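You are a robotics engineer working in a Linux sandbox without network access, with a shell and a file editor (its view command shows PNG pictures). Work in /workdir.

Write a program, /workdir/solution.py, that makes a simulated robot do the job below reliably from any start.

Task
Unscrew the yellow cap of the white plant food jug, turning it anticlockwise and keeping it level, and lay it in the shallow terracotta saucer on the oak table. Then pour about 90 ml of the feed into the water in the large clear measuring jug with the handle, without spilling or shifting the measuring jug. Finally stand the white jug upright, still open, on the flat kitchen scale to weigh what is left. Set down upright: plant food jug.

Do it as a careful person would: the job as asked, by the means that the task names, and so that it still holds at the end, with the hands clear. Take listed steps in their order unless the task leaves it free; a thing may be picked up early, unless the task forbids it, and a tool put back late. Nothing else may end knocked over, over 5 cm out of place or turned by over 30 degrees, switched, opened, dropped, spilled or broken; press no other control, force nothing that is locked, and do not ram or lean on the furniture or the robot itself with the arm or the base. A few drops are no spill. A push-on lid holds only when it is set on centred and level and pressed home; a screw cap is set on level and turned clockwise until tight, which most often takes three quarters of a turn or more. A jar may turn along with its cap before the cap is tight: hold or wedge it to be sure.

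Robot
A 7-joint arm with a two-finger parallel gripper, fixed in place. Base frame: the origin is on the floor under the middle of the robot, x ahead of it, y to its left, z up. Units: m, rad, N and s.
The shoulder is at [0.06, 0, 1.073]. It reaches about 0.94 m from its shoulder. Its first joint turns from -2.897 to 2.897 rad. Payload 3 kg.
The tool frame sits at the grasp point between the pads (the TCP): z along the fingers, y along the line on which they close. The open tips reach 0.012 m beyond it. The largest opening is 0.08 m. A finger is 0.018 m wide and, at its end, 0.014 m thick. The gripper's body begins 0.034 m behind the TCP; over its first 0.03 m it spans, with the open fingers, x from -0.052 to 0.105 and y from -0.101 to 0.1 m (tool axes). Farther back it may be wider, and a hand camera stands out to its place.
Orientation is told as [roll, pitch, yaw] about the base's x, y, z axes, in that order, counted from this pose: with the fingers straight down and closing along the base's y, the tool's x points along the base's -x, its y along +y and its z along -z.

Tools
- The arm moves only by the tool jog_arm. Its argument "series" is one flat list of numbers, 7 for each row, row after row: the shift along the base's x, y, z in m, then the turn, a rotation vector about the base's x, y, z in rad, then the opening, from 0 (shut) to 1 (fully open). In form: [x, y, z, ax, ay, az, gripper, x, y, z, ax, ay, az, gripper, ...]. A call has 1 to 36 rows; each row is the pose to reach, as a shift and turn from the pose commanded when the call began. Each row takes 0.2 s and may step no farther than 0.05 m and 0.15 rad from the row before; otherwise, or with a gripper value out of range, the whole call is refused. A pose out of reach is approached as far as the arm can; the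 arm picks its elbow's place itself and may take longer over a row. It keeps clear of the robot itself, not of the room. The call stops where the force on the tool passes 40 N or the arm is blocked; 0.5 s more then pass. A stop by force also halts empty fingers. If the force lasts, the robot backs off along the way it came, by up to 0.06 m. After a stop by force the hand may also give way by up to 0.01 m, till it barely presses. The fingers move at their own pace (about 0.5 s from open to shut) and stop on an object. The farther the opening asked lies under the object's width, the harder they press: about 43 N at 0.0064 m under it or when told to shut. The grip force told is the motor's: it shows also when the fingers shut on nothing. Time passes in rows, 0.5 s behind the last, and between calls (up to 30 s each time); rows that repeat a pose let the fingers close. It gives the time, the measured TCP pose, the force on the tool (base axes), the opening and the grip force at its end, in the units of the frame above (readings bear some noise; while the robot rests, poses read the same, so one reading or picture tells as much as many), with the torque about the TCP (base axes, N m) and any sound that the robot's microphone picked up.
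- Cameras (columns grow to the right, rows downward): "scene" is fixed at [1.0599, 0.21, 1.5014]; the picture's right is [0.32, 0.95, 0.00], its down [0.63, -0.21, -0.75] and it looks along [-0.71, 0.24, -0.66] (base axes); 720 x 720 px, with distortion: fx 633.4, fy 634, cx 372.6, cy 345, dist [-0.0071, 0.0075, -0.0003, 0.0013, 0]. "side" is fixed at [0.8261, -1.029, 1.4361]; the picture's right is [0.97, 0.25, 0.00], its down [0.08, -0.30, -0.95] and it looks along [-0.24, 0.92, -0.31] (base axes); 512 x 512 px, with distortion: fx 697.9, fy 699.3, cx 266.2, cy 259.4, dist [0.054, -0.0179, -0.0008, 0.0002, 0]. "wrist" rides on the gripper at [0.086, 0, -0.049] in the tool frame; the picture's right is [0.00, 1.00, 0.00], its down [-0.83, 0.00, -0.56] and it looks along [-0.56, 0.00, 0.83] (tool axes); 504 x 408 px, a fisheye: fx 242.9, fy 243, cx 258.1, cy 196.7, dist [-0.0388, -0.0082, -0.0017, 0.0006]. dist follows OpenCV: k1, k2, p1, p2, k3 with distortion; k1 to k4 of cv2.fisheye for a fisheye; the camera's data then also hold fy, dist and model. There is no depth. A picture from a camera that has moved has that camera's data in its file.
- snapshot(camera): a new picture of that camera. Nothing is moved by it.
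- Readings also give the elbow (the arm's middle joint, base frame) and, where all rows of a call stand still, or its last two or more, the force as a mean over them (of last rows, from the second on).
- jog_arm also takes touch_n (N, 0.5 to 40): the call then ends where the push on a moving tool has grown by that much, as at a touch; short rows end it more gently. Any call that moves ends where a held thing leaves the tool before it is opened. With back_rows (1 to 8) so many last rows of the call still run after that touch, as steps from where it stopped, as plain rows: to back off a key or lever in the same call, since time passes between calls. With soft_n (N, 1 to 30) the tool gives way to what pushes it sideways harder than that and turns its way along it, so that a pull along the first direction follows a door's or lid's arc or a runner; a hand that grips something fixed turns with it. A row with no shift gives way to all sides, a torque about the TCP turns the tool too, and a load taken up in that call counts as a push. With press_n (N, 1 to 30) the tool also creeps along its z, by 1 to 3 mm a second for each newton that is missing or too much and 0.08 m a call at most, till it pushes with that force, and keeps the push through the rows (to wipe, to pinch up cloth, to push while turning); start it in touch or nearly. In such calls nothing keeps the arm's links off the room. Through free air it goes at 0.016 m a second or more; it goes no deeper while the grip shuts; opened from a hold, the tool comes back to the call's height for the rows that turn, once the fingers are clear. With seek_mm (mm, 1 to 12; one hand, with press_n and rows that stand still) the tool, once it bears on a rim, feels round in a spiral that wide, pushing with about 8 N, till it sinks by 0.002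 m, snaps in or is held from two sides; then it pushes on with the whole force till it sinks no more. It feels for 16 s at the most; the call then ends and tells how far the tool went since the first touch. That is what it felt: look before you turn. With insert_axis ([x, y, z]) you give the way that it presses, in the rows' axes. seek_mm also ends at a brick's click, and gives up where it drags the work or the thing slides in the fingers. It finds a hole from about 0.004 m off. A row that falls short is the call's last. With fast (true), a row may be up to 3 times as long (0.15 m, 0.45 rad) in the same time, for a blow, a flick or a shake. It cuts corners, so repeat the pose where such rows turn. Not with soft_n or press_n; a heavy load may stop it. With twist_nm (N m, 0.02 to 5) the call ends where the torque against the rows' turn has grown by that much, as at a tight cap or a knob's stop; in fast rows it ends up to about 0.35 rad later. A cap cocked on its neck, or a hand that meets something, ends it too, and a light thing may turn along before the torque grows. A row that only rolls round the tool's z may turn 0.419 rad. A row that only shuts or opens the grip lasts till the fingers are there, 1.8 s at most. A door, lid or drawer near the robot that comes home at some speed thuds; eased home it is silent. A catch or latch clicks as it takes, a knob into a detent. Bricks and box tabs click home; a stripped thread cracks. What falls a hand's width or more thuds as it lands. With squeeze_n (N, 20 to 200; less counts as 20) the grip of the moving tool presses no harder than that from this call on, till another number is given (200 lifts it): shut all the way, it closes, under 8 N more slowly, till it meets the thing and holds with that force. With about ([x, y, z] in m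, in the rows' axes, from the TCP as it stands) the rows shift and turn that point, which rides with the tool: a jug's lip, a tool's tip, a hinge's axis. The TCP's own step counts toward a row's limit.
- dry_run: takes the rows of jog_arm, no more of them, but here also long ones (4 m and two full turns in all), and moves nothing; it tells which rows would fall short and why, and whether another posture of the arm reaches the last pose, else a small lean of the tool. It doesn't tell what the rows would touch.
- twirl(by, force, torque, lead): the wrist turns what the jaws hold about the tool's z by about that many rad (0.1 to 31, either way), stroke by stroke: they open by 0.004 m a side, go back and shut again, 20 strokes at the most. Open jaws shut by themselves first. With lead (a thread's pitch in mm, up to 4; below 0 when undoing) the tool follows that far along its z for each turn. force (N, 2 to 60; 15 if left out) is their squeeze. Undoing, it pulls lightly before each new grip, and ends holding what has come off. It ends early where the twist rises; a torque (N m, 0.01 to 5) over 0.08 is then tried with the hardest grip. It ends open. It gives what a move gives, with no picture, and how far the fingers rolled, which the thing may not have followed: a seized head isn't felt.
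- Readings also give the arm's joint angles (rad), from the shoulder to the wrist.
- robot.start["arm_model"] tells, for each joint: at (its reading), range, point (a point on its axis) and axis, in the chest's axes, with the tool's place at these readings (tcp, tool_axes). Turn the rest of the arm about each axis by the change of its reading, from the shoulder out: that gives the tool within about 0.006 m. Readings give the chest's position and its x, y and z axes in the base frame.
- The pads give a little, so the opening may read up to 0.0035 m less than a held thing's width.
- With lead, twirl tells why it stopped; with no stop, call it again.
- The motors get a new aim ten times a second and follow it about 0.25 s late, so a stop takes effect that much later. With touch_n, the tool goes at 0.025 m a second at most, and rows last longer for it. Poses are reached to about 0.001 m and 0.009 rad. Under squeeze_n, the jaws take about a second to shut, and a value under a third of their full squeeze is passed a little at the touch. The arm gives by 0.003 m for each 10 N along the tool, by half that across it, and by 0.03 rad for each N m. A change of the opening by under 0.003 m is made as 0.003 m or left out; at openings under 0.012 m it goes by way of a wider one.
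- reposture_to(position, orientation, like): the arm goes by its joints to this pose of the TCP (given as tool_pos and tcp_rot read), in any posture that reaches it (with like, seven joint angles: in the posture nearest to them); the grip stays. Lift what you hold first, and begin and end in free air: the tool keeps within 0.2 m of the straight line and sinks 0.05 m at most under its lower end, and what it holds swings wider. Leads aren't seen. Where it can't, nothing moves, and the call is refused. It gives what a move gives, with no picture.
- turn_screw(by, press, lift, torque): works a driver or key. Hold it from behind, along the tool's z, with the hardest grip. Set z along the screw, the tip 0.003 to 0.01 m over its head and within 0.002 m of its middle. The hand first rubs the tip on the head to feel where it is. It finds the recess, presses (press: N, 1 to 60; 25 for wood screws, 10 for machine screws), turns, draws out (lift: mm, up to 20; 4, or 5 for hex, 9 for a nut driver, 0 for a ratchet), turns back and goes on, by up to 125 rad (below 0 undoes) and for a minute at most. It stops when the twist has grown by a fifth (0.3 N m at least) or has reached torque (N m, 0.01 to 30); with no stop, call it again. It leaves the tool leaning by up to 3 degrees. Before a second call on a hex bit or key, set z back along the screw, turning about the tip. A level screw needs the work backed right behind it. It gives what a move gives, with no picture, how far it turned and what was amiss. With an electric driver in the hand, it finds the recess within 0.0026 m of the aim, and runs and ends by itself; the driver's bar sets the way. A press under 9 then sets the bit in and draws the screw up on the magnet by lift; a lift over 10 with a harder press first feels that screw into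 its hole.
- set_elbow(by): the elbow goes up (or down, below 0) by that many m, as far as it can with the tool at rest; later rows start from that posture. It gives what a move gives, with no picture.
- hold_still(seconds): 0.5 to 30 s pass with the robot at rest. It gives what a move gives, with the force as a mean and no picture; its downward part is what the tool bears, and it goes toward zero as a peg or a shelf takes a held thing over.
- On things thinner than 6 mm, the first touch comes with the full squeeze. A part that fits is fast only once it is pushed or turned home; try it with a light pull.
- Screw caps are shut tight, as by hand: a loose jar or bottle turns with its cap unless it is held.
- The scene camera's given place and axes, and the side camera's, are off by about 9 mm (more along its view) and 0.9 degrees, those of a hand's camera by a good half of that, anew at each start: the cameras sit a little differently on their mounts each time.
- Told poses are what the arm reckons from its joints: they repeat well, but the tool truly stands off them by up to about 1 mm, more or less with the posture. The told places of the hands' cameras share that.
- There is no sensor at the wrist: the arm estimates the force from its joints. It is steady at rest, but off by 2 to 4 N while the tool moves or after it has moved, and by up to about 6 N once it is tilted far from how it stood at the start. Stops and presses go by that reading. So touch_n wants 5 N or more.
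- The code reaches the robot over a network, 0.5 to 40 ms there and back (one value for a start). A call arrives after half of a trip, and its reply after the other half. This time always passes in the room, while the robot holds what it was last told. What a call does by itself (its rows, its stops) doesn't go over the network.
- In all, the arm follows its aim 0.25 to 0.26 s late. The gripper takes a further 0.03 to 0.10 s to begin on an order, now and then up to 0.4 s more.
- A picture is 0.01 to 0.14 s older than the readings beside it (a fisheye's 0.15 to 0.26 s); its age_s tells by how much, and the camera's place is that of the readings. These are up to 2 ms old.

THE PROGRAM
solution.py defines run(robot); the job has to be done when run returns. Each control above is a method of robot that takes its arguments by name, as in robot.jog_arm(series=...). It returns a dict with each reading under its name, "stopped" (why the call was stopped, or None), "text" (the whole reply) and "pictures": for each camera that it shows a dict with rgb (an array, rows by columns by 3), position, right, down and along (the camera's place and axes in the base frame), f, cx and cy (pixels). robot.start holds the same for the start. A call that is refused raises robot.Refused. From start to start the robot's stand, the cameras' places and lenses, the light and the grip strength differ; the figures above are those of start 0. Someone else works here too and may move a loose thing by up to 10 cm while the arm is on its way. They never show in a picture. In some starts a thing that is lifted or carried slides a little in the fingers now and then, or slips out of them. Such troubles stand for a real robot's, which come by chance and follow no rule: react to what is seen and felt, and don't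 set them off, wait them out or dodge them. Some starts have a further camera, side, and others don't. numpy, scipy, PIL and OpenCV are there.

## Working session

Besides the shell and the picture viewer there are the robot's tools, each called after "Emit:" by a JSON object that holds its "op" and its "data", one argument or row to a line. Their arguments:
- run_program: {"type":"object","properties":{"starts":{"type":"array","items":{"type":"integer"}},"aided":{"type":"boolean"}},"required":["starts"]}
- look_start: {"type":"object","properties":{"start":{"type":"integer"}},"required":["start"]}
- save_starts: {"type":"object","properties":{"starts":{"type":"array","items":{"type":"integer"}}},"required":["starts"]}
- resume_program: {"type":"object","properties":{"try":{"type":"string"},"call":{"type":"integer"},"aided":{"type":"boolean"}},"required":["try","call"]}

Start 0 reads:
t: 0.0
tool_pos: [0.4132, 0.254, 1.1476]
tcp_rot: [0.0, 0.0, 0.002]
ft_force: [0.0, 0.0, 0.0]
wrist_torque: [0.0, 0.0, 0.0]
opening: 0.08
grasp_force: 0.0
joint angles: [0.621, -0.387, 0.002, 2.278, 0.0, 1.251, 0.621]
elbow: [0.0252, -0.0249, 1.397]
chest position: [-0.0002, 0.0001, 1.073]
chest axes: [[1.0, 0.0, 0.0], [0.0, 1.0, 0.0], [0.0, 0.0, 1.0]]
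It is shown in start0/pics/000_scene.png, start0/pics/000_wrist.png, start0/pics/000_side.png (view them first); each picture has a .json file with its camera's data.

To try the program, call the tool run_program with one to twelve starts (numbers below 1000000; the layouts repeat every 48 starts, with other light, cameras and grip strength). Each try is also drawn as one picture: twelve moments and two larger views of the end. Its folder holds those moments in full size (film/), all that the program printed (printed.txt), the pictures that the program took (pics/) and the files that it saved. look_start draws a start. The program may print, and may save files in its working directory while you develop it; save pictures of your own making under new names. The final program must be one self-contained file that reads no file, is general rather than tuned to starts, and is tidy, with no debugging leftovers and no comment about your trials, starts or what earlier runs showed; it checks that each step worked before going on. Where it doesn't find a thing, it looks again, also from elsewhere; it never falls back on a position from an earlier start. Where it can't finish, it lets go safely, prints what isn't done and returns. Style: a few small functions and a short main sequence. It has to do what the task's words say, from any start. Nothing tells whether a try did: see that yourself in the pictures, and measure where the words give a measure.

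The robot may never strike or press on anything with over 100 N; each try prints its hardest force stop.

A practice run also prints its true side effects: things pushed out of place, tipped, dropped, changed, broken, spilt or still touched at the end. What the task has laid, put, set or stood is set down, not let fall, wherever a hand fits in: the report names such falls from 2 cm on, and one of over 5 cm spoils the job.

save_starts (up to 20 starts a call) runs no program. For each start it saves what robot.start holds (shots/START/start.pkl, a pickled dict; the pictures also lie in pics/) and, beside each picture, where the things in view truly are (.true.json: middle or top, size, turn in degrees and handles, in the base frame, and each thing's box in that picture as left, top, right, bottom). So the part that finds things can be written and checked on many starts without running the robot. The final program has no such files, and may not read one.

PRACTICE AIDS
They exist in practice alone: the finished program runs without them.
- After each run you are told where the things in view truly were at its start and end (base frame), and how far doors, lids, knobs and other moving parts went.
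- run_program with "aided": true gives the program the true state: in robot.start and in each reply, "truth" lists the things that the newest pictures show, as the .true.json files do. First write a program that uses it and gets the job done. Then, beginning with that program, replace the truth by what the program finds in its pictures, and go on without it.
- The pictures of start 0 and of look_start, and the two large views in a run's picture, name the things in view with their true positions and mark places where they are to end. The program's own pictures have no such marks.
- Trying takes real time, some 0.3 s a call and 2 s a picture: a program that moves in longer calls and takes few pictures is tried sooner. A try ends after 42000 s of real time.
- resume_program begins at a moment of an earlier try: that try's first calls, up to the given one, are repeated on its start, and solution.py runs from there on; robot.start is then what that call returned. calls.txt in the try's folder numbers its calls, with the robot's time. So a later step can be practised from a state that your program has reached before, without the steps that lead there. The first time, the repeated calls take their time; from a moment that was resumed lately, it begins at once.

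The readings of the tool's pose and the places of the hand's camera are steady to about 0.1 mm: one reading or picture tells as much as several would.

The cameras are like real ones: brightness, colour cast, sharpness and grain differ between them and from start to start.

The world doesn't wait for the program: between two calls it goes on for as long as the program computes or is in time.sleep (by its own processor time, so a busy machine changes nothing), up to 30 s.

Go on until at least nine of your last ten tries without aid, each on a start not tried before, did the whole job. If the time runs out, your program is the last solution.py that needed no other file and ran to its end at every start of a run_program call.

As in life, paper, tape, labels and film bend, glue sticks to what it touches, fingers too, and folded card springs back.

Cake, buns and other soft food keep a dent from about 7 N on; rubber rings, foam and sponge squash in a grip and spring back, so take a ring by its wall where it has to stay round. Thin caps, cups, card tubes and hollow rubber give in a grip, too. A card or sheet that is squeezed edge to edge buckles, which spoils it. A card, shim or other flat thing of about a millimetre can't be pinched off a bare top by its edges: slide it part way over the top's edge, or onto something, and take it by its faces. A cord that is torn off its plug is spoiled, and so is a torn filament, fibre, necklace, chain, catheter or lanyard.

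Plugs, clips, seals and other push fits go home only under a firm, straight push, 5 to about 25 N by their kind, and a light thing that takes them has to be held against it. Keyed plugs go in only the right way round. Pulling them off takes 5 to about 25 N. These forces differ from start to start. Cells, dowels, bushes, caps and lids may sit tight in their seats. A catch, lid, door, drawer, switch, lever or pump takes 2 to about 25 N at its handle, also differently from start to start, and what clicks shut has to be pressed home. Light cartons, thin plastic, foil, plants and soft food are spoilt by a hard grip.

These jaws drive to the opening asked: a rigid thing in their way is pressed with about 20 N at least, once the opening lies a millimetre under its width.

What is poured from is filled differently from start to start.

```bash
cd /workdir; ls -laR . | head -50; cat start0/pics/*.json; nproc; free -g; python3 -c "import cv2, scipy, numpy; print(cv2.__version__, scipy.__version__, numpy.__version__)"; python3 --version; pip list 2>/dev/null
```

```text
.:
total 16
drwxr-xr-x  4 agent agent 4096 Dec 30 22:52 .
drwxr-xr-x 22 root  root  4096 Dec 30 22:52 ..
drwxr-xr-x  2 agent agent 4096 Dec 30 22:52 pics
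drwxr-xr-x  3 agent agent 4096 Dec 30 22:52 start0

./pics:
total 8
drwxr-xr-x 2 agent agent 4096 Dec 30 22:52 .
drwxr-xr-x 4 agent agent 4096 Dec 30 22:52 ..

./start0:
total 12
drwxr-xr-x 3 agent agent 4096 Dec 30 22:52 .
drwxr-xr-x 4 agent agent 4096 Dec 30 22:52 ..
drwxr-xr-x 2 agent agent 4096 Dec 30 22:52 pics

./start0/pics:
total 1488
drwxr-xr-x 2 agent agent   4096 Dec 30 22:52 .
drwxr-xr-x 3 agent agent   4096 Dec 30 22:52 ..
-rw-r--r-- 1 agent agent    274 Jan  1  1970 000_scene.json
-rw-r--r-- 1 agent agent 800368 Jan  1  1970 000_scene.png
-rw-r--r-- 1 agent agent    275 Jan  1  1970 000_side.json
-rw-r--r-- 1 agent agent 392859 Jan  1  1970 000_side.png
-rw-r--r-- 1 agent agent    270 Jan  1  1970 000_wrist.json
-rw-r--r-- 1 agent agent 306612 Jan  1  1970 000_wrist.png
{"position": [1.0599, 0.21, 1.5014], "right": [0.3191, 0.9477, 0.0], "down": [0.6286, -0.2117, -0.7484], "along": [-0.7092, 0.2388, -0.6633], "f": 633.4, "cx": 372.6, "cy": 345.0, "fy": 634.0, "dist": [-0.0071, 0.0075, -0.0003, 0.0013, 0], "model": "radial", "age_s": 0.032}{"position": [0.8261, -1.029, 1.4361], "right": [0.9674, 0.2533, 0.0], "down": [0.0779, -0.2974, -0.9516], "along": [-0.2411, 0.9205, -0.3074], "f": 697.9, "cx": 266.2, "cy": 259.4, "fy": 699.3, "dist": [0.054, -0.0179, -0.0008, 0.0002, 0], "model": "radial", "age_s": 0.034}{"position": [0.3271, 0.2534, 1.1964], "right": [-0.0023, 1.0, 0.0], "down": [0.8264, 0.0019, 0.5632], "along": [0.5632, 0.0013, -0.8264], "f": 242.9, "cx": 258.1, "cy": 196.7, "fy": 243.0, "dist": [-0.0388, -0.0082, -0.0017, 0.0006], "model": "fisheye", "age_s": 0.235}2
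               total        used        free      shared  buff/cache   available
Mem:               3           0           3           0           0           3
Swap:              0           0           0
4.12.0 1.16.1 2.3.5
Python 3.13.15
```

View /workdir/start0/pics/000_scene.png

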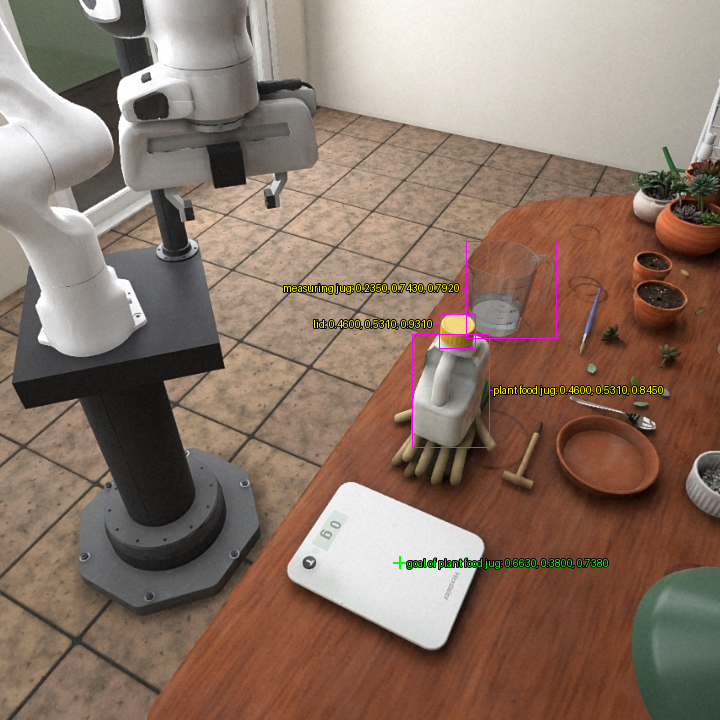

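View /workdir/start0/pics/000_wrist.png

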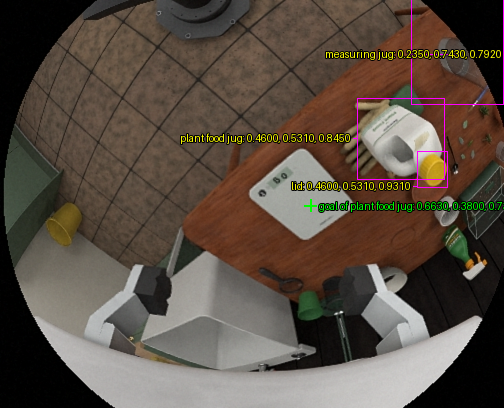

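View /workdir/start0/pics/000_side.png

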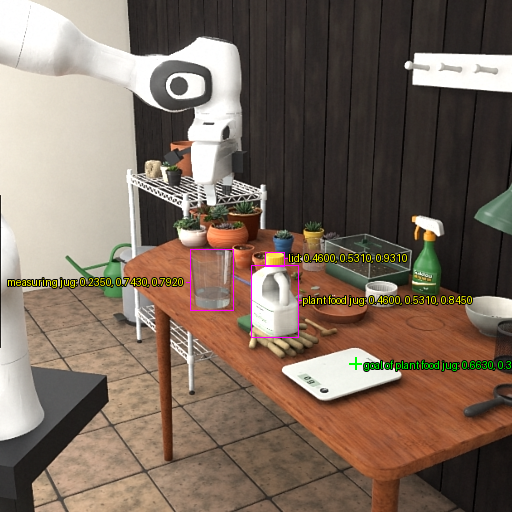

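Emit:
{"op": "save_starts", "data": {
  "starts": [0,1,2,3,4,5,6,7,8,9,10,11,12,13,14,15,16,17,18,19]
}}

```text
shots/0: start.pkl, pics/000_scene.true.json, pics/000_wrist.true.json, pics/000_side.true.json
shots/1: start.pkl, pics/000_scene.true.json, pics/000_wrist.true.json, pics/000_side.true.json
shots/2: start.pkl, pics/000_scene.true.json, pics/000_wrist.true.json, pics/000_side.true.json
shots/3: start.pkl, pics/000_scene.true.json, pics/000_wrist.true.json, pics/000_side.true.json
shots/4: start.pkl, pics/000_scene.true.json, pics/000_wrist.true.json, pics/000_side.true.json
shots/5: start.pkl, pics/000_scene.true.json, pics/000_wrist.true.json, pics/000_side.true.json
shots/6: start.pkl, pics/000_scene.true.json, pics/000_wrist.true.json, pics/000_side.true.json
shots/7: start.pkl, pics/000_scene.true.json, pics/000_wrist.true.json, pics/000_side.true.json
shots/8: start.pkl, pics/000_scene.true.json, pics/000_wrist.true.json, pics/000_side.true.json
shots/9: start.pkl, pics/000_scene.true.json, pics/000_wrist.true.json, pics/000_side.true.json
shots/10: start.pkl, pics/000_scene.true.json, pics/000_wrist.true.json, pics/000_side.true.json
shots/11: start.pkl, pics/000_scene.true.json, pics/000_wrist.true.json, pics/000_side.true.json
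shots/12: start.pkl, pics/000_scene.true.json, pics/000_wrist.true.json, pics/000_side.true.json
shots/13: start.pkl, pics/000_scene.true.json, pics/000_wrist.true.json, pics/000_side.true.json
shots/14: start.pkl, pics/000_scene.true.json, pics/000_wrist.true.json, pics/000_side.true.json
shots/15: start.pkl, pics/000_scene.true.json, pics/000_wrist.true.json, pics/000_side.true.json
shots/16: start.pkl, pics/000_scene.true.json, pics/000_wrist.true.json, pics/000_side.true.json
shots/17: start.pkl, pics/000_scene.true.json, pics/000_wrist.true.json, pics/000_side.true.json
shots/18: start.pkl, pics/000_scene.true.json, pics/000_wrist.true.json, pics/000_side.true.json
shots/19: start.pkl, pics/000_scene.true.json, pics/000_wrist.true.json, pics/000_side.true.json
```

```bash
cd /workdir; ls -R shots/0; for i in 0 1; do for f in shots/$i/pics/*.true.json; do echo $f; cat $f; echo; done; done; python3 -c "
import pickle
d=pickle.load(open('shots/0/start.pkl','rb'))
for k,v in d.items():
    if k=='pictures':
        for c,p in v.items(): print(c,{a:(b if a!='rgb' else b.shape) for a,b in p.items()})
    else: print(k,v)
"
```

```text
shots/0:
pics
start.pkl

shots/0/pics:
000_scene.json
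000_scene.png
000_scene.true.json
000_side.json
000_side.png
000_side.true.json
000_wrist.json
000_wrist.png
000_wrist.true.json
shots/0/pics/000_scene.true.json
{"time_s": 0.0, "things": [{"name": "plant food jug", "centre": [0.46, 0.531, 0.845], "size": [0.119, 0.083, 0.187], "yaw": -45.0, "tilt": 0, "foot_top_z": [0.751, 0.939], "handles": [[0.491, 0.5, 0.859]], "box": [412, 334, 489, 447]}, {"name": "measuring jug", "centre": [0.235, 0.743, 0.792], "size": [0.173, 0.12, 0.145], "yaw": 85.0, "tilt": 0, "foot_top_z": [0.72, 0.865], "handles": [[0.242, 0.823, 0.8]], "box": [466, 241, 556, 338]}, {"name": "kitchen scale pan", "top": [0.663, 0.38, 0.738], "size": [0.146, 0.14], "yaw": -45.0}, {"name": "lid", "centre": [0.46, 0.531, 0.931], "size": [0.048, 0.048, 0.022], "yaw": -45.0, "tilt": 0, "foot_top_z": [0.92, 0.942], "box": [439, 314, 475, 348]}]}
shots/0/pics/000_side.true.json
{"time_s": 0.0, "things": [{"name": "plant food jug", "centre": [0.46, 0.531, 0.845], "size": [0.119, 0.083, 0.187], "yaw": -45.0, "tilt": 0, "foot_top_z": [0.751, 0.939], "handles": [[0.491, 0.5, 0.859]], "box": [251, 265, 298, 337]}, {"name": "measuring jug", "centre": [0.235, 0.743, 0.792], "size": [0.173, 0.12, 0.145], "yaw": 85.0, "tilt": 0, "foot_top_z": [0.72, 0.865], "handles": [[0.242, 0.823, 0.8]], "box": [190, 249, 233, 310]}, {"name": "kitchen scale pan", "top": [0.663, 0.38, 0.738], "size": [0.146, 0.14], "yaw": -45.0}, {"name": "lid", "centre": [0.46, 0.531, 0.931], "size": [0.048, 0.048, 0.022], "yaw": -45.0, "tilt": 0, "foot_top_z": [0.92, 0.942], "box": [265, 252, 284, 266]}]}
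shots/0/pics/000_wrist.true.json
{"time_s": 0.0, "things": [{"name": "plant food jug", "centre": [0.46, 0.531, 0.845], "size": [0.119, 0.083, 0.187], "yaw": -45.0, "tilt": 0, "foot_top_z": [0.751, 0.939], "handles": [[0.491, 0.5, 0.859]], "box": [357, 98, 444, 179]}, {"name": "measuring jug", "centre": [0.235, 0.743, 0.792], "size": [0.173, 0.12, 0.145], "yaw": 85.0, "tilt": 0, "foot_top_z": [0.72, 0.865], "handles": [[0.242, 0.823, 0.8]], "box": [411, -1, 503, 104]}, {"name": "kitchen scale pan", "top": [0.663, 0.38, 0.738], "size": [0.146, 0.14], "yaw": -45.0}, {"name": "lid", "centre": [0.46, 0.531, 0.931], "size": [0.048, 0.048, 0.022], "yaw": -45.0, "tilt": 0, "foot_top_z": [0.92, 0.942], "box": [417, 151, 447, 187]}]}
shots/1/pics/000_scene.true.json
{"time_s": 0.0, "things": [{"name": "plant food jug", "centre": [0.424, 0.495, 0.845], "size": [0.119, 0.083, 0.187], "yaw": -45.0, "tilt": 0, "foot_top_z": [0.751, 0.939], "handles": [[0.455, 0.464, 0.859]], "box": [407, 320, 490, 438]}, {"name": "measuring jug", "centre": [0.199, 0.708, 0.792], "size": [0.173, 0.12, 0.145], "yaw": 85.0, "tilt": 0, "foot_top_z": [0.72, 0.865], "handles": [[0.206, 0.788, 0.8]], "box": [482, 239, 578, 340]}, {"name": "kitchen scale pan", "top": [0.628, 0.345, 0.738], "size": [0.146, 0.14], "yaw": -45.0}, {"name": "lid", "centre": [0.424, 0.496, 0.931], "size": [0.048, 0.048, 0.022], "yaw": -45.0, "tilt": 0, "foot_top_z": [0.92, 0.942], "box": [435, 296, 472, 329]}, {"name": "right work glove", "centre": [0.442, 0.511, 0.744], "size": [0.241, 0.135, 0.022], "yaw": -38.0, "tilt": 0, "foot_top_z": [0.733, 0.755], "box": [395, 371, 495, 477]}, {"name": "left work glove", "centre": [0.407, 0.484, 0.728], "size": [0.241, 0.135, 0.022], "yaw": -45.0, "tilt": 0, "foot_top_z": [0.717, 0.739], "box":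 [384, 381, 501, 472]}, {"name": "kitchen scale", "centre": [0.615, 0.332, 0.729], "size": [0.17, 0.22, 0.018], "yaw": -45.0, "tilt": 0, "foot_top_z": [0.72, 0.738], "box": [260, 465, 468, 635]}, {"name": "wooden dibber", "centre": [0.506, 0.602, 0.726], "size": [0.139, 0.044, 0.014], "yaw": -45.0, "tilt": 1, "foot_top_z": [0.717, 0.734], "box": [498, 422, 550, 488]}, {"name": "kitchen scale tare button", "centre": [0.593, 0.233, 0.739], "handles": [[0.593, 0.233, 0.741]], "moves": "slides", "axis": [0.0, 0.0, -1.0], "now": -0.0, "shut_open": [0.0, 0.002], "box": [276, 531, 291, 545]}]}
shots/1/pics/000_side.true.json
{"time_s": 0.0, "things": [{"name": "plant food jug", "centre": [0.424, 0.495, 0.845], "size": [0.119, 0.083, 0.187], "yaw": -45.0, "tilt": 0, "foot_top_z": [0.751, 0.939], "handles": [[0.455, 0.464, 0.859]], "box": [238, 262, 307, 365]}, {"name": "measuring jug", "centre": [0.199, 0.708, 0.792], "size": [0.173, 0.12, 0.145], "yaw": 85.0, "tilt": 0, "foot_top_z": [0.72, 0.865], "handles": [[0.206, 0.788, 0.8]], "box": [151, 257, 208, 335]}, {"name": "kitchen scale pan", "top": [0.628, 0.345, 0.738], "size": [0.146, 0.14], "yaw": -45.0}, {"name": "lid", "centre": [0.424, 0.496, 0.931], "size": [0.048, 0.048, 0.022], "yaw": -45.0, "tilt": 0, "foot_top_z": [0.92, 0.942], "box": [259, 246, 286, 264]}, {"name": "right work glove", "centre": [0.442, 0.511, 0.744], "size": [0.241, 0.135, 0.022], "yaw": -38.0, "tilt": 0, "foot_top_z": [0.733, 0.755], "box": [217, 336, 337, 384]}, {"name": "left work glove", "centre": [0.407, 0.484, 0.728], "size": [0.241, 0.135, 0.022], "yaw": -45.0, "tilt": 0, "foot_top_z": [0.717, 0.739], "box": [217, 349, 322, 396]}, {"name": "kitchen scale", "centre": [0.615, 0.332, 0.729], "size": [0.17, 0.22, 0.018], "yaw": -45.0, "tilt": 0,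 "foot_top_z": [0.72, 0.738], "box": [297, 376, 480, 467]}, {"name": "wooden dibber", "centre": [0.506, 0.602, 0.726], "size": [0.139, 0.044, 0.014], "yaw": -45.0, "tilt": 1, "foot_top_z": [0.717, 0.734], "box": [306, 341, 353, 364]}, {"name": "kitchen scale tare button", "centre": [0.593, 0.233, 0.739], "handles": [[0.593, 0.233, 0.741]], "moves": "slides", "axis": [0.0, 0.0, -1.0], "now": -0.0, "shut_open": [0.0, 0.002], "box": [368, 443, 384, 453]}]}
shots/1/pics/000_wrist.true.json
{"time_s": 0.0, "things": [{"name": "plant food jug", "centre": [0.424, 0.495, 0.845], "size": [0.119, 0.083, 0.187], "yaw": -45.0, "tilt": 0, "foot_top_z": [0.751, 0.939], "handles": [[0.455, 0.464, 0.859]], "box": [277, 93, 380, 188]}, {"name": "measuring jug", "centre": [0.199, 0.708, 0.792], "size": [0.173, 0.12, 0.145], "yaw": 85.0, "tilt": 0, "foot_top_z": [0.72, 0.865], "handles": [[0.206, 0.788, 0.8]], "box": [355, -43, 502, 98]}, {"name": "kitchen scale pan", "top": [0.628, 0.345, 0.738], "size": [0.146, 0.14], "yaw": -45.0}, {"name": "lid", "centre": [0.424, 0.496, 0.931], "size": [0.048, 0.048, 0.022], "yaw": -45.0, "tilt": 0, "foot_top_z": [0.92, 0.942], "box": [325, 155, 370, 203]}, {"name": "right work glove", "centre": [0.442, 0.511, 0.744], "size": [0.241, 0.135, 0.022], "yaw": -38.0, "tilt": 0, "foot_top_z": [0.733, 0.755], "box": [262, 63, 377, 185]}, {"name": "left work glove", "centre": [0.407, 0.484, 0.728], "size": [0.241, 0.135, 0.022], "yaw": -45.0, "tilt": 0, "foot_top_z": [0.717, 0.739], "box": [254, 61, 378, 170]}, {"name": "kitchen scale", "centre": [0.615, 0.332, 0.729], "size": [0.17, 0.22, 0.018], "yaw": -45.0, "tilt": 0, "foot_top_z": [0.72, 0.738], "box": [171, 154, 287, 251]}, {"name": "wooden dibber", "centre": [0.506, 0.602, 0.726], "size": [0.139, 0.044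, 0.014], "yaw": -45.0, "tilt": 1, "foot_top_z": [0.717, 0.734]}, {"name": "kitchen scale tare button", "centre": [0.593, 0.233, 0.739], "handles": [[0.593, 0.233, 0.741]], "moves": "slides", "axis": [0.0, 0.0, -1.0], "now": -0.0, "shut_open": [0.0, 0.002]}]}
stopped None
text t: 0.0
tool_pos: [0.4132, 0.254, 1.1476]
tcp_rot: [0.0, 0.0, 0.002]
ft_force: [0.0, 0.0, 0.0]
wrist_torque: [0.0, 0.0, 0.0]
opening: 0.08
grasp_force: 0.0
joint angles: [0.621, -0.387, 0.002, 2.278, 0.0, 1.251, 0.621]
elbow: [0.0252, -0.0249, 1.397]
chest position: [-0.0002, 0.0001, 1.073]
chest axes: [[1.0, 0.0, 0.0], [0.0, 1.0, 0.0], [0.0, 0.0, 1.0]]
t 0.0
tool_pos [0.4132, 0.254, 1.1476]
tcp_rot [0.0, 0.0, 0.002]
ft_force [0.0, 0.0, 0.0]
wrist_torque [0.0, 0.0, 0.0]
opening 0.08
grasp_force 0.0
joint angles [0.621, -0.387, 0.002, 2.278, 0.0, 1.251, 0.621]
elbow [0.0252, -0.0249, 1.397]
chest position [-0.0002, 0.0001, 1.073]
chest axes [[1.0, 0.0, 0.0], [0.0, 1.0, 0.0], [0.0, 0.0, 1.0]]
scene {'position': array([1.0599, 0.21  , 1.5014]), 'right': array([0.3191, 0.9477, 0.    ]), 'down': array([ 0.6286, -0.2117, -0.7484]), 'along': array([-0.7092,  0.2388, -0.6633]), 'f': 633.4, 'cx': 372.6, 'cy': 345.0, 'fy': 634.0, 'dist': array([-0.0071,  0.0075, -0.0003,  0.0013,  0.    ]), 'model': 'radial', 'age_s': 0.032, 'rgb': (720, 720, 3)}
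wrist {'position': array([0.3271, 0.2534, 1.1964]), 'right': array([-0.0023,  1.    ,  0.    ]), 'down': array([0.8264, 0.0019, 0.5632]), 'along': array([ 0.5632,  0.0013, -0.8264]), 'f': 242.9, 'cx': 258.1, 'cy': 196.7, 'fy': 243.0, 'dist': array([-0.0388, -0.0082, -0.0017,  0.0006]), 'model': 'fisheye', 'age_s': 0.235, 'rgb': (408, 504, 3)}
side {'position': array([ 0.8261, -1.029 ,  1.4361]), 'right': array([0.9674, 0.2533, 0.    ]), 'down': array([ 0.0779, -0.2974, -0.9516]), 'along': array([-0.2411,  0.9205, -0.3074]), 'f': 697.9, 'cx': 266.2, 'cy': 259.4, 'fy': 699.3, 'dist': array([ 0.054 , -0.0179, -0.0008,  0.0002,  0.    ]), 'model': 'radial', 'age_s': 0.034, 'rgb': (512, 512, 3)}
arm_model {'at': [0.62081, -0.38816, 0.00262, 2.27818, 0.0007, 1.25192, 0.62134], 'range': [[-2.86234, 2.86234], [-1.72788, 1.72788], [-2.86234, 2.86234], [0.10472, 3.03687], [-2.86234, 2.86234], [-0.57596, 3.12414], [-3.64774, 2.07694]], 'point': [[0.06, 0.0, 0.0], [0.06, 0.0, 0.0], [-0.0373, -0.0696, 0.2925], [0.0247, -0.025, 0.3237], [0.3418, 0.2029, 0.2816], [0.3418, 0.2029, 0.2816], [0.4133, 0.2542, 0.1745]], 'axis': [[0.0, 0.0, 1.0], [-0.5817, 0.8134, 0.0], [-0.3079, -0.2202, 0.9256], [-0.5836, 0.812, -0.001], [0.7712, 0.5539, -0.3137], [-0.5835, 0.8121, -0.0003], [-0.0001, -0.0004, -1.0]], 'slides': [False, False, False, False, False, False, False], 'tcp': [0.4132, 0.2541, 0.0745], 'tool_axes': [[-1.0, -0.0017, 0.0001], [-0.0017, 1.0, -0.0004], [-0.0001, -0.0004, -1.0]]}
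```

Emit:
{"op": "save_starts", "data": {
  "starts": [20,21,22,23,24,25,26,27,28,29,30,31,32,33,34,35,36,37,38,39]
}}

```text
shots/20: start.pkl, pics/000_scene.true.json, pics/000_wrist.true.json, pics/000_side.true.json
shots/21: start.pkl, pics/000_scene.true.json, pics/000_wrist.true.json, pics/000_side.true.json
shots/22: start.pkl, pics/000_scene.true.json, pics/000_wrist.true.json, pics/000_side.true.json
shots/23: start.pkl, pics/000_scene.true.json, pics/000_wrist.true.json, pics/000_side.true.json
shots/24: start.pkl, pics/000_scene.true.json, pics/000_wrist.true.json, pics/000_side.true.json
shots/25: start.pkl, pics/000_scene.true.json, pics/000_wrist.true.json, pics/000_side.true.json
shots/26: start.pkl, pics/000_scene.true.json, pics/000_wrist.true.json, pics/000_side.true.json
shots/27: start.pkl, pics/000_scene.true.json, pics/000_wrist.true.json, pics/000_side.true.json
shots/28: start.pkl, pics/000_scene.true.json, pics/000_wrist.true.json, pics/000_side.true.json
shots/29: start.pkl, pics/000_scene.true.json, pics/000_wrist.true.json, pics/000_side.true.json
shots/30: start.pkl, pics/000_scene.true.json, pics/000_wrist.true.json, pics/000_side.true.json
shots/31: start.pkl, pics/000_scene.true.json, pics/000_wrist.true.json, pics/000_side.true.json
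shots/32: start.pkl, pics/000_scene.true.json, pics/000_wrist.true.json, pics/000_side.true.json
shots/33: start.pkl, pics/000_scene.true.json, pics/000_wrist.true.json, pics/000_side.true.json
shots/34: start.pkl, pics/000_scene.true.json, pics/000_wrist.true.json, pics/000_side.true.json
shots/35: start.pkl, pics/000_scene.true.json, pics/000_wrist.true.json, pics/000_side.true.json
shots/36: start.pkl, pics/000_scene.true.json, pics/000_wrist.true.json, pics/000_side.true.json
shots/37: start.pkl, pics/000_scene.true.json, pics/000_wrist.true.json, pics/000_side.true.json
shots/38: start.pkl, pics/000_scene.true.json, pics/000_wrist.true.json, pics/000_side.true.json
shots/39: start.pkl, pics/000_scene.true.json, pics/000_wrist.true.json, pics/000_side.true.json
```

Emit:
{"op": "save_starts", "data": {
  "starts": [40,41,42,43,44,45,46,47,48,49,50,51,52,53,54,55,56,57,58,59]
}}

```text
shots/40: start.pkl, pics/000_scene.true.json, pics/000_wrist.true.json, pics/000_side.true.json
shots/41: start.pkl, pics/000_scene.true.json, pics/000_wrist.true.json, pics/000_side.true.json
shots/42: start.pkl, pics/000_scene.true.json, pics/000_wrist.true.json, pics/000_side.true.json
shots/43: start.pkl, pics/000_scene.true.json, pics/000_wrist.true.json, pics/000_side.true.json
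shots/44: start.pkl, pics/000_scene.true.json, pics/000_wrist.true.json, pics/000_side.true.json
shots/45: start.pkl, pics/000_scene.true.json, pics/000_wrist.true.json, pics/000_side.true.json
shots/46: start.pkl, pics/000_scene.true.json, pics/000_wrist.true.json, pics/000_side.true.json
shots/47: start.pkl, pics/000_scene.true.json, pics/000_wrist.true.json, pics/000_side.true.json
shots/48: start.pkl, pics/000_scene.true.json, pics/000_wrist.true.json, pics/000_side.true.json
shots/49: start.pkl, pics/000_scene.true.json, pics/000_wrist.true.json, pics/000_side.true.json
shots/50: start.pkl, pics/000_scene.true.json, pics/000_wrist.true.json, pics/000_side.true.json
shots/51: start.pkl, pics/000_scene.true.json, pics/000_wrist.true.json, pics/000_side.true.json
shots/52: start.pkl, pics/000_scene.true.json, pics/000_wrist.true.json, pics/000_side.true.json
shots/53: start.pkl, pics/000_scene.true.json, pics/000_wrist.true.json, pics/000_side.true.json
shots/54: start.pkl, pics/000_scene.true.json, pics/000_wrist.true.json, pics/000_side.true.json
shots/55: start.pkl, pics/000_scene.true.json, pics/000_wrist.true.json, pics/000_side.true.json
shots/56: start.pkl, pics/000_scene.true.json, pics/000_wrist.true.json, pics/000_side.true.json
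shots/57: start.pkl, pics/000_scene.true.json, pics/000_wrist.true.json, pics/000_side.true.json
shots/58: start.pkl, pics/000_scene.true.json, pics/000_wrist.true.json, pics/000_side.true.json
shots/59: start.pkl, pics/000_scene.true.json, pics/000_wrist.true.json, pics/000_side.true.json
```

```bash
cd /workdir; mkdir -p dev view; cat > dev/tab.py <<'E'
import json,pickle,glob,numpy as np
for i in range(60):
    d=pickle.load(open(f'shots/{i}/start.pkl','rb'))
    th={}
    for f in glob.glob(f'shots/{i}/pics/*.true.json'):
        for t in json.load(open(f))['things']: th[t['name']]=t
    j=th['plant food jug'];m=th['measuring jug'];s=th['kitchen scale pan'];l=th['lid']
    print(i,'tcp',np.round(d['tool_pos'],2),round(d['tcp_rot'][2],2),'sh',d['chest position'][2],'J',j['centre'],j['yaw'],j['tilt'],j['size'],'M',m['centre'],m['yaw'],'S',s['top'],s['yaw'],'cam',np.round(d['pictures']['scene']['position'],2),len(d['pictures']), len(th))
E
python3 dev/tab.py
```

```text
0 tcp [0.41 0.25 1.15] 0.0 sh 1.073 J [0.46, 0.531, 0.845] -45.0 0 [0.119, 0.083, 0.187] M [0.235, 0.743, 0.792] 85.0 S [0.663, 0.38, 0.738] -45.0 cam [1.06 0.21 1.5 ] 3 4
1 tcp [0.38 0.39 1.1 ] 0.0 sh 1.073 J [0.424, 0.495, 0.845] -45.0 0 [0.119, 0.083, 0.187] M [0.199, 0.708, 0.792] 85.0 S [0.628, 0.345, 0.738] -45.0 cam [1.1  0.26 1.43] 3 9
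2 tcp [0.27 0.44 1.2 ] 0.0 sh 1.0728 J [0.353, 0.566, 0.845] -45.0 0 [0.119, 0.083, 0.187] M [0.128, 0.778, 0.792] 85.0 S [0.557, 0.416, 0.738] -45.0 cam [1.06 0.27 1.92] 3 4
3 tcp [0.36 0.33 1.1 ] 0.0 sh 1.073 J [0.424, 0.566, 0.845] -45.0 0 [0.119, 0.083, 0.187] M [0.199, 0.778, 0.792] 85.0 S [0.628, 0.416, 0.738] -45.0 cam [0.65 0.01 1.65] 3 7
4 tcp [0.29 0.39 1.2 ] 0.0 sh 1.0729 J [0.353, 0.495, 0.845] -45.0 0 [0.119, 0.083, 0.187] M [0.128, 0.708, 0.792] 85.0 S [0.557, 0.345, 0.738] -45.0 cam [0.87 0.28 1.64] 3 4
5 tcp [0.41 0.17 1.17] 0.0 sh 1.0731 J [0.389, 0.531, 0.845] -45.0 0 [0.119, 0.083, 0.187] M [0.164, 0.743, 0.792] 85.0 S [0.593, 0.38, 0.738] -45.0 cam [ 1.5  -0.08  1.97] 3 4
6 tcp [0.33 0.36 1.11] -0.0 sh 1.0731 J [0.46, 0.531, 0.845] -45.0 0 [0.119, 0.083, 0.187] M [0.235, 0.743, 0.792] 85.0 S [0.663, 0.38, 0.738] -45.0 cam [0.75 0.04 1.67] 3 6
7 tcp [0.22 0.47 1.14] 0.0 sh 1.0729 J [0.424, 0.495, 0.845] -45.0 0 [0.119, 0.083, 0.187] M [0.199, 0.708, 0.792] 85.0 S [0.628, 0.345, 0.738] -45.0 cam [ 0.91 -0.45  1.63] 3 4
8 tcp [0.29 0.46 1.17] -0.0 sh 1.073 J [0.354, 0.566, 0.845] -45.0 0 [0.119, 0.083, 0.187] M [0.129, 0.778, 0.792] 85.0 S [0.557, 0.416, 0.738] -45.0 cam [1.34 0.31 1.59] 3 5Traceback (most recent call last):
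  File "/workdir/dev/tab.py", line 7, in <module>
    j=th['plant food jug'];m=th['measuring jug'];s=th['kitchen scale pan'];l=th['lid']
                                                                             ~~^^^^^^^
KeyError: 'lid'
```

```bash
cd /workdir; cat > dev/mont.py <<'E'
import sys,cv2,numpy as np
def mont(ims,cols,size=None):
    if size: ims=[cv2.resize(i,size,interpolation=cv2.INTER_AREA) for i in ims]
    h=max(i.shape[0] for i in ims);w=max(i.shape[1] for i in ims)
    rows=(len(ims)+cols-1)//cols
    o=np.zeros((rows*h,cols*w,3),np.uint8)
    for k,i in enumerate(ims): o[k//cols*h:k//cols*h+i.shape[0],k%cols*w:k%cols*w+i.shape[1]]=i
    return o
if __name__=='__main__':
    cam=sys.argv[1];a=int(sys.argv[2]);b=int(sys.argv[3]);ims=[]
    for i in range(a,b):
        im=cv2.imread(f'shots/{i}/pics/000_{cam}.png'); im=cv2.resize(im,(480,480),interpolation=cv2.INTER_AREA); cv2.putText(im,str(i),(5,25),0,0.8,(0,255,255),2); ims.append(im)
    cv2.imwrite('view/m.png',mont(ims,4))
E
python3 dev/mont.py scene 0 12
```

```text
(no output)
```

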